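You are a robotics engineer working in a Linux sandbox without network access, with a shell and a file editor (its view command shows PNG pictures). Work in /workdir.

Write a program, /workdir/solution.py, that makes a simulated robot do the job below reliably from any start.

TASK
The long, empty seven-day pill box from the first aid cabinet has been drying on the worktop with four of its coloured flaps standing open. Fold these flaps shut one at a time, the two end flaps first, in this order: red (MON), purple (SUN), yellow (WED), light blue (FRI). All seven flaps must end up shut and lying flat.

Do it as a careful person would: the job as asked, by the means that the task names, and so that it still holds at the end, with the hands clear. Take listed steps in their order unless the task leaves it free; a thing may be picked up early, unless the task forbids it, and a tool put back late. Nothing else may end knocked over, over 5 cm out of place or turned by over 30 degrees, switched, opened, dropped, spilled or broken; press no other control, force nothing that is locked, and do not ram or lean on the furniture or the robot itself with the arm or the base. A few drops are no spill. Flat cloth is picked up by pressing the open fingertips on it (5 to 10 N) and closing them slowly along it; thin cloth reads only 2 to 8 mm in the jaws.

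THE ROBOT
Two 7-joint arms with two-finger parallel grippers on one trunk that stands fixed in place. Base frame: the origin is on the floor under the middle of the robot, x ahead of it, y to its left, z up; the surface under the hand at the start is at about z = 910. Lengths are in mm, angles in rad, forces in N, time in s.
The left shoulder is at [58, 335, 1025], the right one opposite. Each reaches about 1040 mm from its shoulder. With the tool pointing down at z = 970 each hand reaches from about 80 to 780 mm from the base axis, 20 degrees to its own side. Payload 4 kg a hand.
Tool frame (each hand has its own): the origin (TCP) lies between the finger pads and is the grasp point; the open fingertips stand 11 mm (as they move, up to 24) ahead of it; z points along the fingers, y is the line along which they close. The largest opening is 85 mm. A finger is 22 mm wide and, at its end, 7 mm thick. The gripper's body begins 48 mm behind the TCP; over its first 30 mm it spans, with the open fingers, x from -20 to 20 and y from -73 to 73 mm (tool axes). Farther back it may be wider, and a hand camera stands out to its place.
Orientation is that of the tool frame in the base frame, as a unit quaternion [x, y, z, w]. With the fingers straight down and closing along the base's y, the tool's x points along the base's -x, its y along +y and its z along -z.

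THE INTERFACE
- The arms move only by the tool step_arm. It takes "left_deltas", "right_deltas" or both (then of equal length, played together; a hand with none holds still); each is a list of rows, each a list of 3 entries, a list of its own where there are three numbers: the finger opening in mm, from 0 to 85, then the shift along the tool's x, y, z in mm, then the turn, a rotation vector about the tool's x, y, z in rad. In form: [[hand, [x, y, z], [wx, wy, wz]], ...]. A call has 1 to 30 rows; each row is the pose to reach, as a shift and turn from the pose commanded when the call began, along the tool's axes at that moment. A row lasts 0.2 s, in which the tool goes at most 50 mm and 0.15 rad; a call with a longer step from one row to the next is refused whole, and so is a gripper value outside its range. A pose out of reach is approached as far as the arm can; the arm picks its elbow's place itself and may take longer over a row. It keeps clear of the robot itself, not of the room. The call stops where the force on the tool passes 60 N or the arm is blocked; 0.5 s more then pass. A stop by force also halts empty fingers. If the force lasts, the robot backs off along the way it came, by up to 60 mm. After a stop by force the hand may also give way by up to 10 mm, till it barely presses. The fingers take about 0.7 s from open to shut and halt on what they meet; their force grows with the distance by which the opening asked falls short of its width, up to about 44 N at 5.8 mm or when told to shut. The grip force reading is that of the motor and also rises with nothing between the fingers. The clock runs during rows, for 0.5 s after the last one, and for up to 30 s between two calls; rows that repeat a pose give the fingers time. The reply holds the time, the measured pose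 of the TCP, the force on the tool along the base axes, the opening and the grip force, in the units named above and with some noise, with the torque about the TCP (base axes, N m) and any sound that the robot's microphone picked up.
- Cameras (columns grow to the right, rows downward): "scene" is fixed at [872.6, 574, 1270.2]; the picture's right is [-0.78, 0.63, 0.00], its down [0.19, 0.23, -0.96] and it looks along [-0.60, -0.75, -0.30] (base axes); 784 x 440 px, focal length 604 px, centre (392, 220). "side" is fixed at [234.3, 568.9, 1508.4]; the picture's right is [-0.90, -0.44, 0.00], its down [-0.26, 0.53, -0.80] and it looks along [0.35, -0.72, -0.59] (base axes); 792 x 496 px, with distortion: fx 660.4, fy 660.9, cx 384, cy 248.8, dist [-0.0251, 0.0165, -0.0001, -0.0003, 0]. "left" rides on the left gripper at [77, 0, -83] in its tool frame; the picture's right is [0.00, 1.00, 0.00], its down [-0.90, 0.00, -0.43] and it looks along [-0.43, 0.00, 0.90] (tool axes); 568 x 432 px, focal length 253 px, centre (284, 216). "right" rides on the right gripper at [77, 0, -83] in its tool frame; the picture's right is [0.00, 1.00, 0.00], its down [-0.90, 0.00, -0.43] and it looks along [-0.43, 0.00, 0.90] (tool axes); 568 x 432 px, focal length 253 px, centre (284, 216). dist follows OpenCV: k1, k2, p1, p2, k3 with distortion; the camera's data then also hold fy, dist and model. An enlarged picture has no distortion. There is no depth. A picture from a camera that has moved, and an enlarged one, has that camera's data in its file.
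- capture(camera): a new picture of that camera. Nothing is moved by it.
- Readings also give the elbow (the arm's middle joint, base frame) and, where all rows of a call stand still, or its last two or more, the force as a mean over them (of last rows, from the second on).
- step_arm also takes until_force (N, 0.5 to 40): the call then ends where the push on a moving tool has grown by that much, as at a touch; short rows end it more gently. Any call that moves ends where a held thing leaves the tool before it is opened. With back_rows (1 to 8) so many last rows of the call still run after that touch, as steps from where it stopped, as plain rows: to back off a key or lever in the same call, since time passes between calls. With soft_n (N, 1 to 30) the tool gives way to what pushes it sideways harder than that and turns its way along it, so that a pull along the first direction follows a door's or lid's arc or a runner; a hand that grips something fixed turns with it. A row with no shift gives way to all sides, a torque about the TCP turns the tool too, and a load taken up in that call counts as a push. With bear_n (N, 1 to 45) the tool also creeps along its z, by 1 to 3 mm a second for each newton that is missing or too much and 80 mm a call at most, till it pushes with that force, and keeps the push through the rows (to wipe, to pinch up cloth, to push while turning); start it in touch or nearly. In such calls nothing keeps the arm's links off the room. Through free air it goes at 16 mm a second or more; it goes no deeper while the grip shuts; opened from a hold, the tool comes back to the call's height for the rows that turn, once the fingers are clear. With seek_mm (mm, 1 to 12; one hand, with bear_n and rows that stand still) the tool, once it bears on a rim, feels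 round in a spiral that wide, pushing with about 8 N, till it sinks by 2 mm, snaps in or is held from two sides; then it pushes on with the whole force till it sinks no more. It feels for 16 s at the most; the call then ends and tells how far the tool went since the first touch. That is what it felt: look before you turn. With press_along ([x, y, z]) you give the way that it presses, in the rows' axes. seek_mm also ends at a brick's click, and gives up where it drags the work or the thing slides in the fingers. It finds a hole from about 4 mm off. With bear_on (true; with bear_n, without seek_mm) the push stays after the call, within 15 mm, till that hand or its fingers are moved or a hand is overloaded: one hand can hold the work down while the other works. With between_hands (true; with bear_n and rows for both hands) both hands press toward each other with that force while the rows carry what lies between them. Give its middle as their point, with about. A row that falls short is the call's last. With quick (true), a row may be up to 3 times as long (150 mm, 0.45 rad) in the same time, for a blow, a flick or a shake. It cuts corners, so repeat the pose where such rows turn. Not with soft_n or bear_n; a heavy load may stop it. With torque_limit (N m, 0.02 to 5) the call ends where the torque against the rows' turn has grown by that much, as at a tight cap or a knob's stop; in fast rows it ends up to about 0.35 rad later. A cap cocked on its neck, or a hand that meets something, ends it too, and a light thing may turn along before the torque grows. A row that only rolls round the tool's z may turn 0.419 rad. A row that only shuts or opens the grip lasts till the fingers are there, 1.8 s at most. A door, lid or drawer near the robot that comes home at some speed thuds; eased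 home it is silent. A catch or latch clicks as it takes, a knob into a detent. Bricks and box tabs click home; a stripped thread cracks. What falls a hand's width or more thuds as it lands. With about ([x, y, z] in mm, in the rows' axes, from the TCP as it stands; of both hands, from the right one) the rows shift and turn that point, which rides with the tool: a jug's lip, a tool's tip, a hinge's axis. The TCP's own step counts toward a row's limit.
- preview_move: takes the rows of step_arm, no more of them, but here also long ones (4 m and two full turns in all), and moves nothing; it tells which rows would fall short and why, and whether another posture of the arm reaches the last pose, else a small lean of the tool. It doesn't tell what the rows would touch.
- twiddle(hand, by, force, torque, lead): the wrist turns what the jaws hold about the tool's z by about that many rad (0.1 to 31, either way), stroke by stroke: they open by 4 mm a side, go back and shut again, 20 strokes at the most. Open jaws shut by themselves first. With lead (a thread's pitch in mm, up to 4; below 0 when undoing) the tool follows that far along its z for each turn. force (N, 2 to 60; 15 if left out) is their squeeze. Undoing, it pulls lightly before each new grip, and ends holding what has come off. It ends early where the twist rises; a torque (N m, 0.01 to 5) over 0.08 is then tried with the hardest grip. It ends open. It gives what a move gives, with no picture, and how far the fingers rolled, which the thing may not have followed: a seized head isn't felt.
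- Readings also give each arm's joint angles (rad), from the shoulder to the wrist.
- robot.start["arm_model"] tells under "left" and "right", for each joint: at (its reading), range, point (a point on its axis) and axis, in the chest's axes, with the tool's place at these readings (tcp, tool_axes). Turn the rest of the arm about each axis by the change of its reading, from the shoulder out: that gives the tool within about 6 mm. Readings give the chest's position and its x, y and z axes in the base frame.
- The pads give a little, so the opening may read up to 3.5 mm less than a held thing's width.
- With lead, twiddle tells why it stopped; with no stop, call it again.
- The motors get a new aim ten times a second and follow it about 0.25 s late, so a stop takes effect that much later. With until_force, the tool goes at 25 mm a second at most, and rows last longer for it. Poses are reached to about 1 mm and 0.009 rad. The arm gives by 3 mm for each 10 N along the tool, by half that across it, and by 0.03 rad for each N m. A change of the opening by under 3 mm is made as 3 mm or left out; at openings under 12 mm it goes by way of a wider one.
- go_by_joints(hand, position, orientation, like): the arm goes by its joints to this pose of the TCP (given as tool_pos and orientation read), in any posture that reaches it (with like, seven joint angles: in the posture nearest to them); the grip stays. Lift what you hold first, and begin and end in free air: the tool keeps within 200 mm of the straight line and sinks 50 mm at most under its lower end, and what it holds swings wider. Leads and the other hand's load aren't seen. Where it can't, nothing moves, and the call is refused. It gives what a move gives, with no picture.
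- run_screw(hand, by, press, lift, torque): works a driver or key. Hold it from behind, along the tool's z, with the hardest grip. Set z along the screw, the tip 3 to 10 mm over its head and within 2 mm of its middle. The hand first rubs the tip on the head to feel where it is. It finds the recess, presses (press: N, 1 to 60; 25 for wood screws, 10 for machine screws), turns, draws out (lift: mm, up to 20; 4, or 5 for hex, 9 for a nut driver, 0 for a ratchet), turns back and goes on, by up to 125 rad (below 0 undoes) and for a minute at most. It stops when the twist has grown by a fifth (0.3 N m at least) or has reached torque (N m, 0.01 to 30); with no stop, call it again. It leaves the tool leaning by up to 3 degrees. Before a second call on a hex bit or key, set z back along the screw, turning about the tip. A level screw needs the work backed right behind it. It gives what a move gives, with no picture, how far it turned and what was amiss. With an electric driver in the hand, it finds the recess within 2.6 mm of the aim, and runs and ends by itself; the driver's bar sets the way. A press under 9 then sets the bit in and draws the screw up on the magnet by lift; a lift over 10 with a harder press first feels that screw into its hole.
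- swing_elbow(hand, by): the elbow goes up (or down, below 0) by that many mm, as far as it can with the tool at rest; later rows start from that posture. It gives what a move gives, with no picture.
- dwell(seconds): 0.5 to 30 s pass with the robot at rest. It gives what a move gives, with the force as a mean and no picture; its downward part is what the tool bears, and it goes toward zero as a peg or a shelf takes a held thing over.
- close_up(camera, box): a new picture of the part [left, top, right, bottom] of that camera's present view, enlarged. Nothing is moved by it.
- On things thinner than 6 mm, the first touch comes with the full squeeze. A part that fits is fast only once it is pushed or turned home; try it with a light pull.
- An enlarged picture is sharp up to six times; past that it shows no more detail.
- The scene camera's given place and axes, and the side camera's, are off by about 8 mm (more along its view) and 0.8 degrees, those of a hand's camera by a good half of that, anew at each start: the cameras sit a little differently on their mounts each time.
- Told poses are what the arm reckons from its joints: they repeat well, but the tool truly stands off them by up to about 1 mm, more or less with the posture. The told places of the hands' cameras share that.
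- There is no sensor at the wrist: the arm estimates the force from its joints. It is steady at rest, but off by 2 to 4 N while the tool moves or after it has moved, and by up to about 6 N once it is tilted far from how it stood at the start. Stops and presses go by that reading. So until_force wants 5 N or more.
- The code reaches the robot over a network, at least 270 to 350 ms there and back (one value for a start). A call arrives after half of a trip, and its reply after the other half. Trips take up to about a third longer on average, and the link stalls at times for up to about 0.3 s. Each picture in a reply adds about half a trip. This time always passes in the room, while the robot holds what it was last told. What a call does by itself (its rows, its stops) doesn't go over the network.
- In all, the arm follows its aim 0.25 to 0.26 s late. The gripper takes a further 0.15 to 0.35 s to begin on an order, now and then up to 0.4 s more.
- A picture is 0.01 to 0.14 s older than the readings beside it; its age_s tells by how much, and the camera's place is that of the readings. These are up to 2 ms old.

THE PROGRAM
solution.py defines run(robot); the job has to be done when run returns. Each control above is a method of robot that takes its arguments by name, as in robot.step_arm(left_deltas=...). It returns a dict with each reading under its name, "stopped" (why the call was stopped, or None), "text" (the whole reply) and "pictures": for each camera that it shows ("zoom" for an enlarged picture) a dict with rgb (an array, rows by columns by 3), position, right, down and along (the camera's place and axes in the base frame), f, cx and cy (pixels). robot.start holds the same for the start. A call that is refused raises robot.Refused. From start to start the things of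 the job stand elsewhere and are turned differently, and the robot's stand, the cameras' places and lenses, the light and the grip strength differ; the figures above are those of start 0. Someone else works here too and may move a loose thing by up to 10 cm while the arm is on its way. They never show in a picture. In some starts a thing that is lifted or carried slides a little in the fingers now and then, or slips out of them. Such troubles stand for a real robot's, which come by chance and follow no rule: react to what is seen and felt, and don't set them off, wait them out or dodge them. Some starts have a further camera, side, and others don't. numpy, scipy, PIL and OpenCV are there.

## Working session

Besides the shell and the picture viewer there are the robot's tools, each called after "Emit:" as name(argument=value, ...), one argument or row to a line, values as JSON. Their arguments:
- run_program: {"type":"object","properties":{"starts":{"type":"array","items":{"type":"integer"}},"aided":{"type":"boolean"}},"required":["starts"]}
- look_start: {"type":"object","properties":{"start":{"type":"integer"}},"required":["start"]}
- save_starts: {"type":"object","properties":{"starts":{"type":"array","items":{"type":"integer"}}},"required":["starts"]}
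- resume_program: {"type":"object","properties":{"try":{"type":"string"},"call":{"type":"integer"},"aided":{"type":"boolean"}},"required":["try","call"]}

Start 0 reads:
t: 0.0
left_tool_pos: [401.3, 225.3, 1140.5]
left_orientation: [0.001, 1.0, 0.0, 0.001]
left_force: [0.0, 0.0, 0.0]
left_ft_torque: [0.0, 0.0, 0.0]
left_width: 85.3
left_grip_force: 0.0
left_joint angles: [-0.37, 0.162, -0.801, 1.431, 0.117, 1.595, 2.723]
left_elbow: [116.1, 360.1, 1440.9]
right_tool_pos: [368.9, -73.3, 1140.7]
right_orientation: [0.0, 1.0, 0.0, 0.0]
right_force: [0.0, 0.0, 0.0]
right_ft_torque: [0.0, 0.0, 0.0]
right_width: 85.3
right_grip_force: 0.0
right_joint angles: [0.693, 0.209, 0.003, 1.316, -0.002, 1.614, 2.452]
right_elbow: [131.0, -278.0, 1436.1]
chest position: [-0.0, -0.0, 1024.6]
chest axes: [[1.0, -0.0002, 0.0], [0.0002, 1.0, 0.0], [0.0, 0.0, 1.0]]
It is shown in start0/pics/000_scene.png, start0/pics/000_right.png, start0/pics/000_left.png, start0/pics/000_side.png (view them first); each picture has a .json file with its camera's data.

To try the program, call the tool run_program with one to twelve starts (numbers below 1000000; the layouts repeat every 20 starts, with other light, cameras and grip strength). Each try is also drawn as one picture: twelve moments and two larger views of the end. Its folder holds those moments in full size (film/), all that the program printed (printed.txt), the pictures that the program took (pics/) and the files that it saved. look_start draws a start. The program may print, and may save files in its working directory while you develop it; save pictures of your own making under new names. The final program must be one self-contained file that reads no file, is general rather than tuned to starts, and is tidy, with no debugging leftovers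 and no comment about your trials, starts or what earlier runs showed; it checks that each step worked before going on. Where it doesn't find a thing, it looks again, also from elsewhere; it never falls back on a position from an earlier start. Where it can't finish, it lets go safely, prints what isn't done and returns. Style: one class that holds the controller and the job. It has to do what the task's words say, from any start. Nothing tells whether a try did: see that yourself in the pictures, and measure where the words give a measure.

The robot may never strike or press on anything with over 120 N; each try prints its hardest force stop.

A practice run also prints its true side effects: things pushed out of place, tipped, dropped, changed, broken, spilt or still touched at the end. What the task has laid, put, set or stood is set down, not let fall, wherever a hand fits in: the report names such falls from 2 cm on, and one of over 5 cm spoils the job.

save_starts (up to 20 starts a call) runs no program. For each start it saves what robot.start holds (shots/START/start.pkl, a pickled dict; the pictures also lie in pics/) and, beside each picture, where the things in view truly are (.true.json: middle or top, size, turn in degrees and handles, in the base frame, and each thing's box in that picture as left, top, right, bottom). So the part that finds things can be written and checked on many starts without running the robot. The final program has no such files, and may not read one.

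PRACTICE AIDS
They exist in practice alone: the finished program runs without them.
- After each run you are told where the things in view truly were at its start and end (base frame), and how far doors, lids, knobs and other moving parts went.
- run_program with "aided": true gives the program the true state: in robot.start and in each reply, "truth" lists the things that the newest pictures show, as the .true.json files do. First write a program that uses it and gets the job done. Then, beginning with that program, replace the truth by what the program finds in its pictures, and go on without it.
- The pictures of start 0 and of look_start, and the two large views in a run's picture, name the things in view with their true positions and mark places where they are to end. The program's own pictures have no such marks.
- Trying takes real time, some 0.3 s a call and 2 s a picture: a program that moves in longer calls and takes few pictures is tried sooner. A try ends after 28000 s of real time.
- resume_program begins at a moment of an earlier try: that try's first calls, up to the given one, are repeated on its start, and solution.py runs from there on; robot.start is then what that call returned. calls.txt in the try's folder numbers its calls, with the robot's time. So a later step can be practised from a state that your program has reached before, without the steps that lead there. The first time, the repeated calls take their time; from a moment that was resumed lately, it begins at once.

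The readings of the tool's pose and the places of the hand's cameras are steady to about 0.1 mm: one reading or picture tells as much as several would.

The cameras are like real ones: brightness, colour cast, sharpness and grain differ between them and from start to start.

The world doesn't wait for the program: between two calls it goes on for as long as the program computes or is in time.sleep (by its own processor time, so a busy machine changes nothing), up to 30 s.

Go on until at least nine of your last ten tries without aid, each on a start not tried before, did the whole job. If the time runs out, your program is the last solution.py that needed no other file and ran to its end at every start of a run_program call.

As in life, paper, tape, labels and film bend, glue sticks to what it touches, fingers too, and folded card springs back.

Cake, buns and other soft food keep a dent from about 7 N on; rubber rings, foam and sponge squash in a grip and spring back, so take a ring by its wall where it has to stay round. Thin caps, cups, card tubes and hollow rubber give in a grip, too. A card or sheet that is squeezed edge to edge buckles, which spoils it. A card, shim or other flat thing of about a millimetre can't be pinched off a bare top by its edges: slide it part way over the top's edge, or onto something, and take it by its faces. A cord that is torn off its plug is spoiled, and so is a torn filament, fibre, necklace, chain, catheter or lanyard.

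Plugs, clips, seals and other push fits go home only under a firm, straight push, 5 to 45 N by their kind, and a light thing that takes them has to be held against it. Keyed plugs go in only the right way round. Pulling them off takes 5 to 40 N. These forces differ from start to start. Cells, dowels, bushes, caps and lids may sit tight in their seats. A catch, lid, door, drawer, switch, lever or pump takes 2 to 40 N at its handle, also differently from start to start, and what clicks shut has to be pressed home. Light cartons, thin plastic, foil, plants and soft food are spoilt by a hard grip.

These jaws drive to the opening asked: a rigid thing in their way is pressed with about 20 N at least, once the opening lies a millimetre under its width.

```bash
cd /workdir; ls -laR . | head -50; for f in start0/pics/*.json; do echo $f; cat $f; echo; done
```

```text
.:
total 16
drwxr-xr-x  4 agent agent 4096 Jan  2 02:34 .
drwxr-xr-x 22 root  root  4096 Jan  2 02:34 ..
drwxr-xr-x  2 agent agent 4096 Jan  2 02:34 pics
drwxr-xr-x  3 agent agent 4096 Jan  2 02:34 start0

./pics:
total 8
drwxr-xr-x 2 agent agent 4096 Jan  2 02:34 .
drwxr-xr-x 4 agent agent 4096 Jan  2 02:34 ..

./start0:
total 12
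drwxr-xr-x 3 agent agent 4096 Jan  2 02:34 .
drwxr-xr-x 4 agent agent 4096 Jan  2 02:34 ..
drwxr-xr-x 2 agent agent 4096 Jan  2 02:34 pics

./start0/pics:
total 1660
drwxr-xr-x 2 agent agent   4096 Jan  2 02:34 .
drwxr-xr-x 3 agent agent   4096 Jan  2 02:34 ..
-rw-r--r-- 1 agent agent    195 Jan  1  1970 000_left.json
-rw-r--r-- 1 agent agent 364561 Jan  1  1970 000_left.png
-rw-r--r-- 1 agent agent    195 Jan  1  1970 000_right.json
-rw-r--r-- 1 agent agent 303265 Jan  1  1970 000_right.png
-rw-r--r-- 1 agent agent    196 Jan  1  1970 000_scene.json
-rw-r--r-- 1 agent agent 475227 Jan  1  1970 000_scene.png
-rw-r--r-- 1 agent agent    277 Jan  1  1970 000_side.json
-rw-r--r-- 1 agent agent 519657 Jan  1  1970 000_side.png
start0/pics/000_left.json
{"position": [323.1, 226.7, 1224.4], "right": [0.0022, 1.0, -0.0009], "down": [0.9014, -0.0015, 0.4328], "along": [0.4328, -0.0018, -0.9014], "f": 253.0, "cx": 284.0, "cy": 216.0, "age_s": 0.041}
start0/pics/000_right.json
{"position": [292.8, -72.6, 1223.0], "right": [0.0008, 1.0, -0.0013], "down": [0.9026, -0.0002, 0.4305], "along": [0.4305, -0.0015, -0.9026], "f": 253.0, "cx": 284.0, "cy": 216.0, "age_s": 0.043}
start0/pics/000_scene.json
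{"position": [872.6, 574.0, 1270.2], "right": [-0.7802, 0.6255, 0.0], "down": [0.1853, 0.2311, -0.9551], "along": [-0.5974, -0.7452, -0.2962], "f": 604.4, "cx": 392.0, "cy": 220.0, "age_s": 0.114}
start0/pics/000_side.json
{"position": [234.3, 568.9, 1508.4], "right": [-0.8976, -0.4409, 0.0], "down": [-0.2618, 0.5331, -0.8045], "along": [0.3547, -0.7221, -0.5939], "f": 660.4, "cx": 384.0, "cy": 248.8, "fy": 660.9, "dist": [-0.0251, 0.0165, -0.0001, -0.0003, 0], "model": "radial", "age_s": 0.104}
```

View /workdir/start0/pics/000_scene.png

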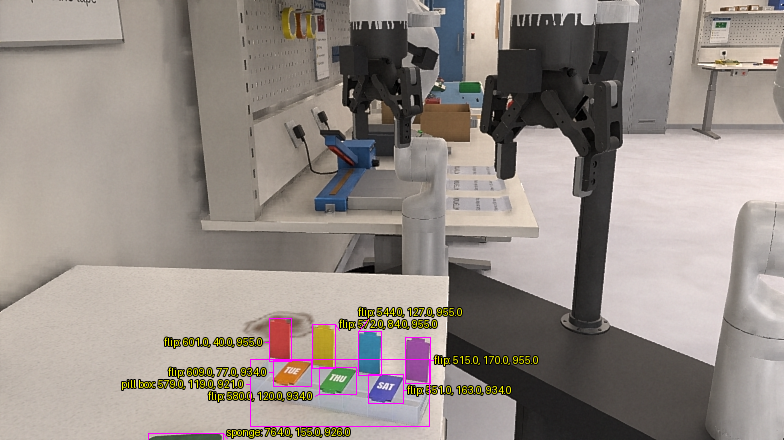

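View /workdir/start0/pics/000_right.png

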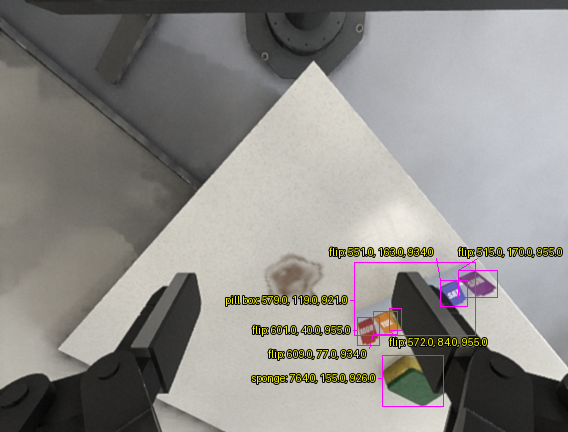

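View /workdir/start0/pics/000_left.png

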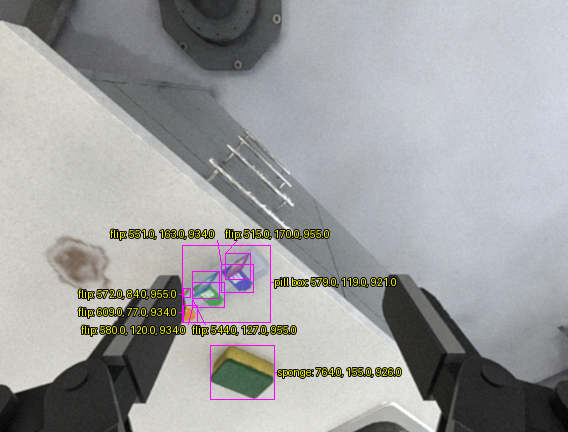

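View /workdir/start0/pics/000_side.png

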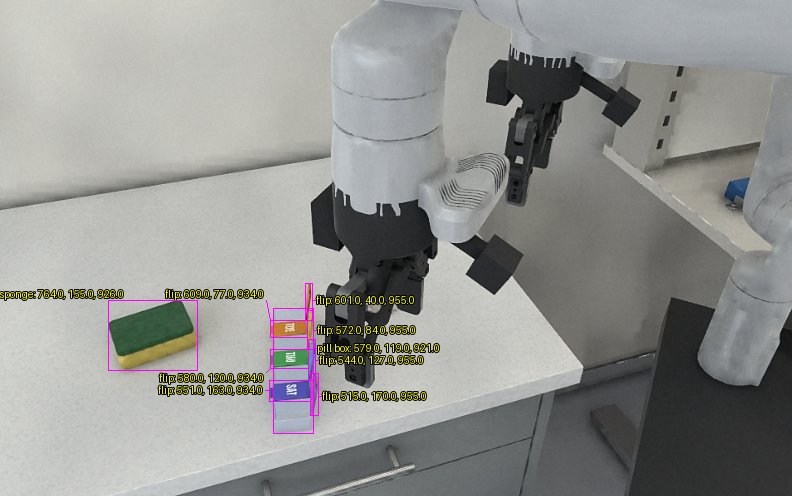

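Emit:
save_starts(
  starts=[0,1,2,3,4,5,6,7,8,9,10,11,12,13,14,15,16,17,18,19],
)

```text
shots/0: start.pkl, pics/000_scene.true.json, pics/000_right.true.json, pics/000_left.true.json, pics/000_side.true.json
shots/1: start.pkl, pics/000_scene.true.json, pics/000_right.true.json, pics/000_left.true.json, pics/000_side.true.json
shots/2: start.pkl, pics/000_scene.true.json, pics/000_right.true.json, pics/000_left.true.json, pics/000_side.true.json
shots/3: start.pkl, pics/000_scene.true.json, pics/000_right.true.json, pics/000_left.true.json, pics/000_side.true.json
shots/4: start.pkl, pics/000_scene.true.json, pics/000_right.true.json, pics/000_left.true.json, pics/000_side.true.json
shots/5: start.pkl, pics/000_scene.true.json, pics/000_right.true.json, pics/000_left.true.json, pics/000_side.true.json
shots/6: start.pkl, pics/000_scene.true.json, pics/000_right.true.json, pics/000_left.true.json, pics/000_side.true.json
shots/7: start.pkl, pics/000_scene.true.json, pics/000_right.true.json, pics/000_left.true.json, pics/000_side.true.json
shots/8: start.pkl, pics/000_scene.true.json, pics/000_right.true.json, pics/000_left.true.json, pics/000_side.true.json
shots/9: start.pkl, pics/000_scene.true.json, pics/000_right.true.json, pics/000_left.true.json, pics/000_side.true.json
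shots/10: start.pkl, pics/000_scene.true.json, pics/000_right.true.json, pics/000_left.true.json, pics/000_side.true.json
shots/11: start.pkl, pics/000_scene.true.json, pics/000_right.true.json, pics/000_left.true.json, pics/000_side.true.json
shots/12: start.pkl, pics/000_scene.true.json, pics/000_right.true.json, pics/000_left.true.json, pics/000_side.true.json
shots/13: start.pkl, pics/000_scene.true.json, pics/000_right.true.json, pics/000_left.true.json, pics/000_side.true.json
shots/14: start.pkl, pics/000_scene.true.json, pics/000_right.true.json, pics/000_left.true.json, pics/000_side.true.json
shots/15: start.pkl, pics/000_scene.true.json, pics/000_right.true.json, pics/000_left.true.json, pics/000_side.true.json
shots/16: start.pkl, pics/000_scene.true.json, pics/000_right.true.json, pics/000_left.true.json, pics/000_side.true.json
shots/17: start.pkl, pics/000_scene.true.json, pics/000_right.true.json, pics/000_left.true.json, pics/000_side.true.json
shots/18: start.pkl, pics/000_scene.true.json, pics/000_right.true.json, pics/000_left.true.json, pics/000_side.true.json
shots/19: start.pkl, pics/000_scene.true.json, pics/000_right.true.json, pics/000_left.true.json, pics/000_side.true.json
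```

```bash
cd /workdir; nproc; free -g; python3 -c "import cv2,scipy,numpy,sys;print(cv2.__version__,scipy.__version__,numpy.__version__,sys.version)"; ls shots shots/0 shots/0/pics; cat shots/0/pics/*scene.true.json
```

```text
2
               total        used        free      shared  buff/cache   available
Mem:               3           0           3           0           0           3
Swap:              0           0           0
4.12.0 1.16.1 2.3.5 3.13.15 (main, Aug  5 2026, 12:25:43) [GCC 15.3.0]
shots:
0
1
10
11
12
13
14
15
16
17
18
19
2
3
4
5
6
7
8
9

shots/0:
pics
start.pkl

shots/0/pics:
000_left.json
000_left.png
000_left.true.json
000_right.json
000_right.png
000_right.true.json
000_scene.json
000_scene.png
000_scene.true.json
000_side.json
000_side.png
000_side.true.json
{"time_s": 0.0, "things": [{"name": "flip", "centre": [601.0, 40.0, 955.0], "handles": [[599.0, 39.0, 977.0]], "moves": "turns", "axis": [0.55, -0.83, 0.0], "pivot": [605.0, 43.0, 933.0], "now": 100.0, "shut_open": [0.0, 125.0], "box": [269, 318, 291, 361]}, {"name": "flip", "centre": [515.0, 170.0, 955.0], "handles": [[512.0, 169.0, 977.0]], "moves": "turns", "axis": [0.55, -0.83, 0.0], "pivot": [518.0, 173.0, 933.0], "now": 100.0, "shut_open": [0.0, 125.0], "box": [405, 337, 430, 383]}, {"name": "flip", "centre": [572.0, 84.0, 955.0], "handles": [[570.0, 82.0, 977.0]], "moves": "turns", "axis": [0.55, -0.83, 0.0], "pivot": [576.0, 86.0, 933.0], "now": 100.0, "shut_open": [0.0, 125.0], "box": [312, 324, 335, 368]}, {"name": "flip", "centre": [544.0, 127.0, 955.0], "handles": [[541.0, 125.0, 977.0]], "moves": "turns", "axis": [0.55, -0.83, 0.0], "pivot": [547.0, 129.0, 933.0], "now": 100.0, "shut_open": [0.0, 125.0], "box": [358, 331, 381, 375]}, {"name": "flip", "centre": [551.0, 163.0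, 934.0], "handles": [[569.0, 175.0, 933.0]], "moves": "turns", "axis": [0.55, -0.83, 0.0], "pivot": [533.0, 151.0, 933.0], "now": -0.0, "shut_open": [0.0, 125.0], "box": [368, 374, 403, 403]}, {"name": "flip", "centre": [580.0, 120.0, 934.0], "handles": [[598.0, 132.0, 933.0]], "moves": "turns", "axis": [0.55, -0.83, 0.0], "pivot": [562.0, 108.0, 933.0], "now": -0.0, "shut_open": [0.0, 125.0], "box": [319, 367, 356, 394]}, {"name": "pill box", "centre": [579.0, 119.0, 921.0], "size": [184.0, 42.0, 22.0], "yaw": 124.0, "tilt": 0, "foot_top_z": [910.0, 932.0], "box": [250, 359, 429, 426]}, {"name": "flip", "centre": [609.0, 77.0, 934.0], "handles": [[627.0, 89.0, 933.0]], "moves": "turns", "axis": [0.55, -0.83, 0.0], "pivot": [591.0, 64.0, 933.0], "now": -0.0, "shut_open": [0.0, 125.0], "box": [273, 360, 311, 386]}, {"name": "sponge", "centre": [764.0, 155.0, 926.0], "corners": [[765.0, 209.0, 913.0], [713.0, 136.0, 913.0], [763.0, 102.0, 913.0], [814.0, 175.0, 927.0]], "top_z": 942.0, "box": [148, 433, 223, 440]}]}
```

```bash
cd /workdir; cat > dump.py <<'E'
import pickle,json,glob,numpy as np
for s in range(20):
    st=pickle.load(open(f'shots/{s}/start.pkl','rb'))
    if s==0:
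        for k,v in st.items():
            print(k, {kk:list(vv.keys()) for kk,vv in v.items()} if k=='pictures' else v)
    th={}
    for f in glob.glob(f'shots/{s}/pics/*.true.json'):
        for t in json.load(open(f))['things']:
            th[(t['name'],tuple(t.get('centre',[])))]=t
    print('---',s,list(st['pictures']),st['left_tool_pos'],st['right_tool_pos'],st['left_orientation'],st['right_orientation'], st['chest position'])
    for k,t in th.items():
        if t['name']=='flip': continue
        print('   ',{a:b for a,b in t.items() if a not in('box','corners')})
    fl=[t for t in th.values() if t['name']=='flip']
    print('    flips',[(t['now']) for t in fl], fl[0]['axis'] if fl else None, [round(np.linalg.norm(np.array(t['handles'][0])-t['pivot']),1) for t in fl])
    print('    scene',st['pictures']['scene']['position'],st['pictures']['scene']['f'])
E
python3 dump.py
```

```text
stopped None
text t: 0.0
left_tool_pos: [401.3, 225.3, 1140.5]
left_orientation: [0.001, 1.0, 0.0, 0.001]
left_force: [0.0, 0.0, 0.0]
left_ft_torque: [0.0, 0.0, 0.0]
left_width: 85.3
left_grip_force: 0.0
left_joint angles: [-0.37, 0.162, -0.801, 1.431, 0.117, 1.595, 2.723]
left_elbow: [116.1, 360.1, 1440.9]
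right_tool_pos: [368.9, -73.3, 1140.7]
right_orientation: [0.0, 1.0, 0.0, 0.0]
right_force: [0.0, 0.0, 0.0]
right_ft_torque: [0.0, 0.0, 0.0]
right_width: 85.3
right_grip_force: 0.0
right_joint angles: [0.693, 0.209, 0.003, 1.316, -0.002, 1.614, 2.452]
right_elbow: [131.0, -278.0, 1436.1]
chest position: [-0.0, -0.0, 1024.6]
chest axes: [[1.0, -0.0002, 0.0], [0.0002, 1.0, 0.0], [0.0, 0.0, 1.0]]
t 0.0
left_tool_pos [401.3, 225.3, 1140.5]
left_orientation [0.001, 1.0, 0.0, 0.001]
left_force [0.0, 0.0, 0.0]
left_ft_torque [0.0, 0.0, 0.0]
left_width 85.3
left_grip_force 0.0
left_joint angles [-0.37, 0.162, -0.801, 1.431, 0.117, 1.595, 2.723]
left_elbow [116.1, 360.1, 1440.9]
right_tool_pos [368.9, -73.3, 1140.7]
right_orientation [0.0, 1.0, 0.0, 0.0]
right_force [0.0, 0.0, 0.0]
right_ft_torque [0.0, 0.0, 0.0]
right_width 85.3
right_grip_force 0.0
right_joint angles [0.693, 0.209, 0.003, 1.316, -0.002, 1.614, 2.452]
right_elbow [131.0, -278.0, 1436.1]
chest position [-0.0, -0.0, 1024.6]
chest axes [[1.0, -0.0002, 0.0], [0.0002, 1.0, 0.0], [0.0, 0.0, 1.0]]
pictures {'scene': ['position', 'right', 'down', 'along', 'f', 'cx', 'cy', 'age_s', 'rgb'], 'right': ['position', 'right', 'down', 'along', 'f', 'cx', 'cy', 'age_s', 'rgb'], 'left': ['position', 'right', 'down', 'along', 'f', 'cx', 'cy', 'age_s', 'rgb'], 'side': ['position', 'right', 'down', 'along', 'f', 'cx', 'cy', 'fy', 'dist', 'model', 'age_s', 'rgb']}
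arm_model {'left': {'at': [-0.37071, 0.16162, -0.80076, 1.431, 0.11676, 1.59523, 2.72306], 'range': [[-3.05433, 3.05433], [-2.19911, 2.19911], [-3.05433, 3.05433], [0.03491, 2.53073], [-3.05433, 3.05433], [-2.04204, 2.04204], [-3.05433, 3.05433]], 'point': [[60.0, 330.0, -128.4], [58.1, 335.0, 0.0], [87.3, 353.2, 207.6], [116.2, 359.7, 416.0], [303.9, 268.9, 422.3], [400.5, 225.5, 425.1], [400.8, 225.4, 257.7]], 'axis': [[0.0, 0.0, -1.0], [-0.3623, 0.9321, 0.0], [0.15, 0.0583, 0.987], [0.4081, 0.9056, -0.1155], [0.9126, -0.4079, 0.0266], [0.408, 0.913, 0.0009], [0.0024, 0.0, -1.0]], 'slides': [False, False, False, False, False, False, False], 'tcp': [401.1, 225.4, 115.6], 'tool_axes': [[-1.0, 0.0018, -0.0024], [0.0018, 1.0, 0.0], [0.0024, 0.0, -1.0]]}, 'right': {'at': [0.69359, 0.20996, 0.00419, 1.31668, -0.00087, 1.61513, 2.45166], 'range': [[-3.05433, 3.05433], [-2.19911, 2.19911], [-3.05433, 3.05433], [0.03491, 2.53073], [-3.05433, 3.05433], [-2.04204, 2.04204], [-3.05433, 3.05433]], 'point': [[60.0, -330.0, -128.4], [63.4, -334.1, 0.0], [101.2, -311.0, 205.8], [130.9, -278.1, 411.5], [287.5, -140.7, 420.7], [369.0, -73.2, 425.4], [368.9, -73.1, 257.9]], 'axis': [[0.0, 0.0, 1.0], [-0.6393, 0.7689, 0.0], [-0.1602, -0.1332, -0.978], [-0.6361, 0.7716, -0.0009], [-0.7708, -0.6355, -0.0442], [-0.6362, 0.7716, 0.0001], [0.0002, 0.0001, 1.0]], 'slides': [False, False, False, False, False, False, False], 'tcp': [368.8, -73.1, 115.9], 'tool_axes': [[-1.0, 0.0003, 0.0002], [0.0003, 1.0, -0.0001], [-0.0002, -0.0001, -1.0]]}}
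--- 0 ['scene', 'right', 'left', 'side'] [401.3, 225.3, 1140.5] [368.9, -73.3, 1140.7] [0.001, 1.0, 0.0, 0.001] [0.0, 1.0, 0.0, 0.0] [-0.0, -0.0, 1024.6]
    {'name': 'pill box', 'centre': [579.0, 119.0, 921.0], 'size': [184.0, 42.0, 22.0], 'yaw': 124.0, 'tilt': 0, 'foot_top_z': [910.0, 932.0]}
    {'name': 'sponge', 'centre': [764.0, 155.0, 926.0], 'top_z': 942.0}
    flips [100.0, 100.0, 100.0, 100.0, -0.0, -0.0, -0.0] [0.55, -0.83, 0.0] [np.float64(44.6), np.float64(44.6), np.float64(44.6), np.float64(44.6), np.float64(43.3), np.float64(43.3), np.float64(43.8)]
    scene [ 872.6  574.  1270.2] 604.4
--- 1 ['scene', 'right', 'left', 'side'] [409.4, 209.2, 1165.1] [439.2, -135.7, 1087.6] [0.0, 1.0, 0.0, 0.0] [0.0, 1.0, -0.001, -0.001] [-0.1, 0.1, 1024.8]
    {'name': 'pill box', 'centre': [443.0, 50.0, 921.0], 'size': [184.0, 42.0, 22.0], 'yaw': -168.0, 'tilt': 0, 'foot_top_z': [910.0, 932.0]}
    {'name': 'top drawer', 'centre': [626.0, -30.0, 787.0], 'handles': [[453.0, 143.0, 805.0]], 'moves': 'slides', 'axis': [-0.71, 0.71, 0.0], 'now': 0.0, 'shut_open': [0.0, 475.0]}
    {'name': 'sponge', 'centre': [728.0, 120.0, 926.0], 'top_z': 942.0}
    flips [100.0, 100.0, 100.0, 100.0, -0.0, -0.0, -0.0] [0.98, 0.2, 0.0] [np.float64(44.6), np.float64(44.6), np.float64(44.6), np.float64(44.6), np.float64(43.9), np.float64(43.9), np.float64(43.9)]
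    scene [ 998.6  187.1 1262.2] 604.4
--- 2 ['scene', 'right', 'left', 'side'] [454.8, 64.6, 1088.1] [379.2, -259.3, 1146.6] [0.001, 1.0, 0.0, 0.0] [0.001, 1.0, 0.0, -0.001] [0.1, -0.0, 1024.9]
    {'name': 'pill box', 'centre': [363.0, -70.0, 921.0], 'size': [184.0, 42.0, 22.0], 'yaw': 138.0, 'tilt': 0, 'foot_top_z': [910.0, 932.0]}
    {'name': 'sponge', 'centre': [728.0, 120.0, 926.0], 'top_z': 942.0}
    {'name': 'top drawer', 'centre': [626.0, -30.0, 787.0], 'handles': [[453.0, 143.0, 805.0]], 'moves': 'slides', 'axis': [-0.71, 0.71, 0.0], 'now': 0.0, 'shut_open': [0.0, 475.0]}
    flips [100.0, 100.0, 100.0, 100.0, -0.0, -0.0, -0.0] [0.75, -0.67, 0.0] [np.float64(44.6), np.float64(44.6), np.float64(44.6), np.float64(44.6), np.float64(43.9), np.float64(43.9), np.float64(43.9)]
    scene [ 281.3 -660.9 1374.8] 604.4
--- 3 ['scene', 'right', 'left', 'side'] [343.5, 154.1, 1189.8] [407.6, -212.7, 1118.3] [0.0, 1.0, 0.0, 0.0] [0.0, 1.0, 0.0, 0.0] [0.2, 0.1, 1024.9]
    {'name': 'pill box', 'centre': [418.0, -14.0, 921.0], 'size': [184.0, 42.0, 22.0], 'yaw': -42.0, 'tilt': 0, 'foot_top_z': [910.0, 932.0]}
    {'name': 'top drawer', 'centre': [626.0, -30.0, 787.0], 'handles': [[453.0, 143.0, 805.0]], 'moves': 'slides', 'axis': [-0.71, 0.71, 0.0], 'now': 0.0, 'shut_open': [0.0, 475.0]}
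    flips [100.0, 100.0, 100.0, 100.0, -0.0, -0.0, -0.0] [-0.74, 0.67, 0.0] [np.float64(44.7), np.float64(44.6), np.float64(44.7), np.float64(44.6), np.float64(43.9), np.float64(44.6), np.float64(43.9)]
    scene [ 708.8  522.1 1270.6] 604.4
--- 4 ['scene', 'right', 'left', 'side'] [439.0, 135.3, 1111.4] [413.0, -203.3, 1114.1] [0.001, 1.0, -0.001, 0.0] [0.002, 1.0, 0.0, 0.0] [-0.1, -0.1, 1024.8]
    {'name': 'pill box', 'centre': [613.0, -57.0, 921.0], 'size': [184.0, 42.0, 22.0], 'yaw': 99.0, 'tilt': 0, 'foot_top_z': [910.0, 932.0]}
    {'name': 'sponge', 'centre': [764.0, 155.0, 926.0], 'top_z': 942.0}
    {'name': 'top drawer', 'centre': [661.0, 5.0, 787.0], 'handles': [[488.0, 178.0, 805.0]], 'moves': 'slides', 'axis': [-0.71, 0.71, 0.0], 'now': 0.0, 'shut_open': [0.0, 475.0]}
    flips [100.0, 100.0, 100.0, 100.0, -0.0, -0.0, -0.0] [0.16, -0.99, 0.0] [np.float64(44.6), np.float64(44.6), np.float64(44.6), np.float64(44.6), np.float64(44.6), np.float64(44.6), np.float64(44.6)]
    scene [1082.6  163.4 1282.6] 604.4
--- 5 ['scene', 'right', 'left', 'side'] [436.0, 146.4, 1088.0] [339.3, -163.3, 1186.0] [0.0, 1.0, 0.0, 0.0] [0.001, 1.0, 0.0, 0.001] [-0.0, -0.1, 1024.7]
    {'name': 'pill box', 'centre': [520.0, -35.0, 921.0], 'size': [184.0, 42.0, 22.0], 'yaw': -11.0, 'tilt': 0, 'foot_top_z': [910.0, 932.0]}
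    {'name': 'sponge', 'centre': [764.0, 85.0, 926.0], 'top_z': 942.0}
    {'name': 'top drawer', 'centre': [661.0, -65.0, 787.0], 'handles': [[488.0, 108.0, 805.0]], 'moves': 'slides', 'axis': [-0.71, 0.71, 0.0], 'now': 0.0, 'shut_open': [0.0, 475.0]}
    flips [100.0, 100.0, 100.0, 100.0, -0.0, -0.0, -0.0] [-0.98, 0.19, 0.0] [np.float64(44.6), np.float64(44.6), np.float64(44.6), np.float64(44.6), np.float64(44.9), np.float64(43.9), np.float64(43.9)]
    scene [1350.   290.  1344.4] 604.4
--- 6 ['scene', 'right', 'left', 'side'] [436.4, 145.0, 1143.0] [410.1, -207.7, 1162.4] [0.001, 1.0, 0.0, 0.0] [0.0, 1.0, 0.0, 0.0] [-0.1, -0.1, 1024.8]
    {'name': 'pill box', 'centre': [528.0, 4.0, 921.0], 'size': [184.0, 42.0, 22.0], 'yaw': -179.0, 'tilt': 0, 'foot_top_z': [910.0, 932.0]}
    {'name': 'sponge', 'centre': [728.0, 120.0, 926.0], 'top_z': 942.0}
    {'name': 'top drawer', 'centre': [626.0, -30.0, 787.0], 'handles': [[453.0, 143.0, 805.0]], 'moves': 'slides', 'axis': [-0.71, 0.71, 0.0], 'now': 0.0, 'shut_open': [0.0, 475.0]}
    flips [100.0, 100.0, 100.0, 100.0, -0.0, -0.0, -0.0] [1.0, 0.02, 0.0] [np.float64(44.7), np.float64(44.7), np.float64(44.7), np.float64(44.7), np.float64(44.0), np.float64(44.0), np.float64(44.0)]
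    scene [1044.   135.7 1302.8] 604.4
--- 7 ['scene', 'right', 'left', 'side'] [370.2, 271.7, 1146.7] [470.8, -568.0, 1087.8] [0.0, 1.0, 0.0, 0.001] [0.0, 1.0, 0.0, 0.0] [0.0, 0.1, 1024.9]
    {'name': 'pill box', 'centre': [519.0, 122.0, 921.0], 'size': [184.0, 42.0, 22.0], 'yaw': 103.0, 'tilt': 0, 'foot_top_z': [910.0, 932.0]}
    {'name': 'sponge', 'centre': [728.0, 120.0, 926.0], 'top_z': 942.0}
    flips [100.0, 100.0, 100.0, 100.0, -0.0, -0.0, -0.0] [0.22, -0.98, 0.0] [np.float64(44.8), np.float64(44.8), np.float64(44.6), np.float64(44.6), np.float64(43.9), np.float64(43.2), np.float64(44.1)]
    scene [ 795.5  670.  1224.9] 604.4
--- 8 ['scene', 'right', 'left', 'side'] [361.2, 106.2, 1185.5] [354.1, -128.6, 1163.0] [0.0, 1.0, 0.0, 0.0] [0.001, 1.0, 0.0, 0.0] [0.1, 0.0, 1024.8]
    {'name': 'pill box', 'centre': [651.0, -11.0, 921.0], 'size': [184.0, 42.0, 22.0], 'yaw': 108.0, 'tilt': 0, 'foot_top_z': [910.0, 932.0]}
    flips [100.0, 100.0, 100.0, 100.0, -0.0, -0.0, -0.0] [0.31, -0.95, 0.0] [np.float64(44.7), np.float64(44.5), np.float64(44.6), np.float64(44.7), np.float64(44.3), np.float64(44.0), np.float64(44.3)]
    scene [ 934.1  434.8 1366.6] 604.4
--- 9 ['scene', 'right', 'left', 'side'] [439.3, 136.7, 1116.3] [339.4, -161.1, 1188.2] [0.0, 1.0, 0.0, 0.0] [0.0, 1.0, 0.001, 0.0] [0.0, 0.1, 1024.6]
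    {'name': 'sponge', 'centre': [693.0, 85.0, 926.0], 'top_z': 942.0}
    {'name': 'top drawer', 'centre': [590.0, -65.0, 787.0], 'handles': [[418.0, 108.0, 805.0]], 'moves': 'slides', 'axis': [-0.71, 0.71, 0.0], 'now': 0.0, 'shut_open': [0.0, 475.0]}
    flips [100.0, 100.0, 100.0, 100.0, -0.0] [-0.31, 0.95, 0.0] [np.float64(44.5), np.float64(44.6), np.float64(44.6), np.float64(44.6), np.float64(44.0)]
    scene [ 477.6  614.2 1383.2] 604.4
--- 10 ['scene', 'right', 'left', 'side'] [455.4, 63.9, 1114.8] [356.6, -290.8, 1160.0] [0.0, 1.0, 0.0, 0.0] [-0.001, 1.0, 0.0, 0.0] [0.1, 0.1, 1024.7]
    {'name': 'sponge', 'centre': [728.0, 120.0, 926.0], 'top_z': 942.0}
    {'name': 'pill box', 'centre': [595.0, -177.0, 921.0], 'size': [184.0, 42.0, 22.0], 'yaw': -141.0, 'tilt': 0, 'foot_top_z': [910.0, 932.0]}
    {'name': 'top drawer', 'centre': [626.0, -30.0, 787.0], 'handles': [[453.0, 143.0, 805.0]], 'moves': 'slides', 'axis': [-0.71, 0.71, 0.0], 'now': 0.0, 'shut_open': [0.0, 475.0]}
    flips [100.0, 100.0, 100.0, 100.0, -0.0, -0.0, -0.0] [0.77, 0.64, 0.0] [np.float64(44.6), np.float64(44.5), np.float64(44.5), np.float64(44.5), np.float64(44.0), np.float64(44.0), np.float64(44.0)]
    scene [ 529.7  522.3 1248.9] 604.4
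--- 11 ['scene', 'right', 'left', 'side'] [538.7, 69.8, 1122.4] [359.4, -408.0, 1174.2] [0.001, 1.0, 0.0, 0.0] [-0.001, 1.0, -0.001, 0.0] [0.2, -0.1, 1024.7]
    {'name': 'sponge', 'centre': [764.0, 85.0, 926.0], 'top_z': 942.0}
    {'name': 'pill box', 'centre': [464.0, -173.0, 921.0], 'size': [184.0, 42.0, 22.0], 'yaw': -55.0, 'tilt': 0, 'foot_top_z': [910.0, 932.0]}
    flips [100.0, 100.0, 100.0, 100.0, -0.0, -0.0, -0.0] [-0.58, 0.82, 0.0] [np.float64(44.6), np.float64(44.6), np.float64(44.6), np.float64(44.7), np.float64(44.4), np.float64(44.4), np.float64(43.8)]
    scene [1096.1  106.1 1232.4] 604.4
--- 12 ['scene', 'right', 'left', 'side'] [412.2, 204.0, 1168.9] [361.8, -102.4, 1188.6] [0.0, 1.0, 0.0, 0.0] [0.0, 1.0, 0.001, 0.0] [-0.2, -0.1, 1024.8]
    {'name': 'pill box', 'centre': [545.0, 26.0, 921.0], 'size': [184.0, 42.0, 22.0], 'yaw': 107.0, 'tilt': 0, 'foot_top_z': [910.0, 932.0]}
    {'name': 'sponge', 'centre': [728.0, 49.0, 926.0], 'top_z': 942.0}
    flips [100.0, 100.0, 100.0, 100.0, -0.0, -0.0, -0.0] [0.29, -0.96, 0.0] [np.float64(44.6), np.float64(44.6), np.float64(44.6), np.float64(44.6), np.float64(43.7), np.float64(44.0), np.float64(44.0)]
    scene [1016.9  278.9 1208.7] 604.4
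--- 13 ['scene', 'right', 'left', 'side'] [454.8, 70.8, 1124.2] [361.5, -283.4, 1209.0] [0.0, 1.0, 0.0, 0.001] [-0.001, 1.0, -0.001, 0.0] [0.0, -0.1, 1024.9]
    {'name': 'sponge', 'centre': [764.0, 156.0, 926.0], 'top_z': 942.0}
    {'name': 'top drawer', 'centre': [661.0, 6.0, 787.0], 'handles': [[488.0, 179.0, 805.0]], 'moves': 'slides', 'axis': [-0.71, 0.71, 0.0], 'now': 0.0, 'shut_open': [0.0, 475.0]}
    {'name': 'pill box', 'centre': [771.0, -154.0, 921.0], 'size': [184.0, 42.0, 22.0], 'yaw': -59.0, 'tilt': 0, 'foot_top_z': [910.0, 932.0]}
    flips [100.0, 100.0, 100.0, 100.0, -0.0, -0.0] [-0.52, 0.86, 0.0] [np.float64(44.7), np.float64(44.6), np.float64(44.7), np.float64(44.6), np.float64(44.4), np.float64(44.4)]
    scene [1028.7  389.  1281. ] 604.4
--- 14 ['scene', 'right', 'left', 'side'] [370.0, 273.0, 1147.1] [369.5, -68.3, 1175.9] [0.0, 1.0, 0.0, 0.0] [-0.001, 1.0, 0.0, 0.0] [-0.1, -0.0, 1024.8]
    {'name': 'pill box', 'centre': [510.0, 87.0, 921.0], 'size': [184.0, 42.0, 22.0], 'yaw': 125.0, 'tilt': 0, 'foot_top_z': [910.0, 932.0]}
    {'name': 'sponge', 'centre': [728.0, 120.0, 926.0], 'top_z': 942.0}
    flips [100.0, 100.0, 100.0, 100.0, -0.0, -0.0, -0.0] [0.58, -0.82, 0.0] [np.float64(44.6), np.float64(44.6), np.float64(44.7), np.float64(44.6), np.float64(43.6), np.float64(43.8), np.float64(44.4)]
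    scene [-133.2  472.3 1249. ] 604.4
--- 15 ['scene', 'right', 'left', 'side'] [437.6, 142.5, 1134.7] [405.2, -217.5, 1124.9] [-0.001, 1.0, 0.0, -0.001] [0.001, 1.0, 0.001, -0.001] [0.0, -0.1, 1024.8]
    {'name': 'pill box', 'centre': [506.0, -1.0, 921.0], 'size': [184.0, 42.0, 22.0], 'yaw': -10.0, 'tilt': 0, 'foot_top_z': [910.0, 932.0]}
    {'name': 'sponge', 'centre': [728.0, 120.0, 926.0], 'top_z': 942.0}
    {'name': 'top drawer', 'centre': [626.0, -30.0, 787.0], 'handles': [[453.0, 143.0, 805.0]], 'moves': 'slides', 'axis': [-0.71, 0.71, 0.0], 'now': 0.0, 'shut_open': [0.0, 475.0]}
    flips [100.0, 100.0, 100.0, 100.0, -0.0, -0.0, -0.0] [-0.98, 0.18, 0.0] [np.float64(44.6), np.float64(44.6), np.float64(44.7), np.float64(44.6), np.float64(43.7), np.float64(43.6), np.float64(44.6)]
    scene [ 686.9  585.3 1273.8] 604.4
--- 16 ['scene', 'right', 'left', 'side'] [360.8, 284.8, 1166.5] [443.8, -120.6, 1088.2] [0.0, 1.0, 0.0, 0.0] [0.0, 1.0, 0.0, 0.0] [0.0, 0.1, 1024.7]
    {'name': 'pill box', 'centre': [528.0, 92.0, 921.0], 'size': [184.0, 42.0, 22.0], 'yaw': -107.0, 'tilt': 0, 'foot_top_z': [910.0, 932.0]}
    {'name': 'top drawer', 'centre': [661.0, 5.0, 787.0], 'handles': [[488.0, 178.0, 805.0]], 'moves': 'slides', 'axis': [-0.71, 0.71, 0.0], 'now': 0.0, 'shut_open': [0.0, 475.0]}
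    flips [100.0, 100.0, 100.0, 100.0, -0.0, -0.0, -0.0] [0.28, 0.96, 0.0] [np.float64(44.6), np.float64(44.6), np.float64(44.6), np.float64(44.6), np.float64(43.7), np.float64(44.6), np.float64(43.7)]
    scene [1026.9  237.5 1289.8] 604.4
--- 17 ['scene', 'right', 'left', 'side'] [347.9, 142.9, 1185.0] [428.9, -165.1, 1131.9] [0.0, 1.0, 0.0, 0.0] [0.0, 1.0, 0.0, 0.001] [0.1, 0.1, 1024.9]
    {'name': 'pill box', 'centre': [591.0, 48.0, 921.0], 'size': [184.0, 42.0, 22.0], 'yaw': -98.0, 'tilt': 0, 'foot_top_z': [910.0, 932.0]}
    {'name': 'top drawer', 'centre': [661.0, 5.0, 787.0], 'handles': [[488.0, 178.0, 805.0]], 'moves': 'slides', 'axis': [-0.71, 0.71, 0.0], 'now': 0.0, 'shut_open': [0.0, 475.0]}
    flips [100.0, 100.0, 100.0, 100.0, -0.0, -0.0, -0.0] [0.15, 0.99, 0.0] [np.float64(44.7), np.float64(44.6), np.float64(44.6), np.float64(44.6), np.float64(43.6), np.float64(44.4), np.float64(44.6)]
    scene [1094.5   77.9 1312.2] 604.4
--- 18 ['scene', 'right', 'left', 'side'] [542.4, 38.0, 1088.1] [349.7, -297.7, 1180.7] [0.0, 1.0, 0.0, 0.0] [0.0, 1.0, 0.0, -0.002] [0.2, -0.1, 1024.8]
    {'name': 'sponge', 'centre': [764.0, 85.0, 926.0], 'top_z': 942.0}
    {'name': 'pill box', 'centre': [737.0, -193.0, 921.0], 'size': [184.0, 42.0, 22.0], 'yaw': 158.0, 'tilt': 0, 'foot_top_z': [910.0, 932.0]}
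    flips [100.0, 100.0, 100.0, 100.0, -0.0, -0.0, -0.0] [0.93, -0.37, 0.0] [np.float64(44.6), np.float64(44.6), np.float64(44.7), np.float64(44.7), np.float64(44.4), np.float64(44.0), np.float64(44.0)]
    scene [1017.3  337.3 1226.7] 604.4
--- 19 ['scene', 'right', 'left', 'side'] [445.2, 116.5, 1126.3] [354.8, -293.4, 1156.0] [0.0, 1.0, 0.0, 0.001] [0.001, 1.0, 0.001, 0.0] [-0.0, 0.2, 1024.7]
    {'name': 'pill box', 'centre': [590.0, -144.0, 921.0], 'size': [184.0, 42.0, 22.0], 'yaw': 111.0, 'tilt': 0, 'foot_top_z': [910.0, 932.0]}
    {'name': 'sponge', 'centre': [764.0, 155.0, 926.0], 'top_z': 942.0}
    {'name': 'top drawer', 'centre': [661.0, 5.0, 787.0], 'handles': [[488.0, 178.0, 805.0]], 'moves': 'slides', 'axis': [-0.71, 0.71, 0.0], 'now': 0.0, 'shut_open': [0.0, 475.0]}
    flips [100.0, 100.0, 100.0, 100.0, -0.0, -0.0, -0.0] [0.36, -0.93, 0.0] [np.float64(44.6), np.float64(44.7), np.float64(44.5), np.float64(44.6), np.float64(43.7), np.float64(43.7), np.float64(44.0)]
    scene [ 145.4 -754.  1211. ] 604.4
```

```bash
cd /workdir; mkdir -p v; cat > mont.py <<'E'
import pickle,cv2,numpy as np
for cam in ['scene','left','right']:
  for part in range(2):
    ims=[]
    for s in range(part*10,part*10+10):
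        st=pickle.load(open(f'shots/{s}/start.pkl','rb'))
        im=st['pictures'][cam]['rgb'][:,:,::-1].copy()
        w=600 if cam=='scene' else 450
        im=cv2.resize(im,(w,340),interpolation=cv2.INTER_AREA)
        cv2.putText(im,str(s),(5,25),0,0.9,(0,0,255),2)
        ims.append(im)
    n=3 if cam=='scene' else 4
    while len(ims)%n: ims.append(ims[0]*0)
    cv2.imwrite(f'v/m_{cam}{part}.jpg',np.vstack([np.hstack(ims[i:i+n]) for i in range(0,len(ims),n)]))
E
python3 mont.py
```

```text
(no output)
```

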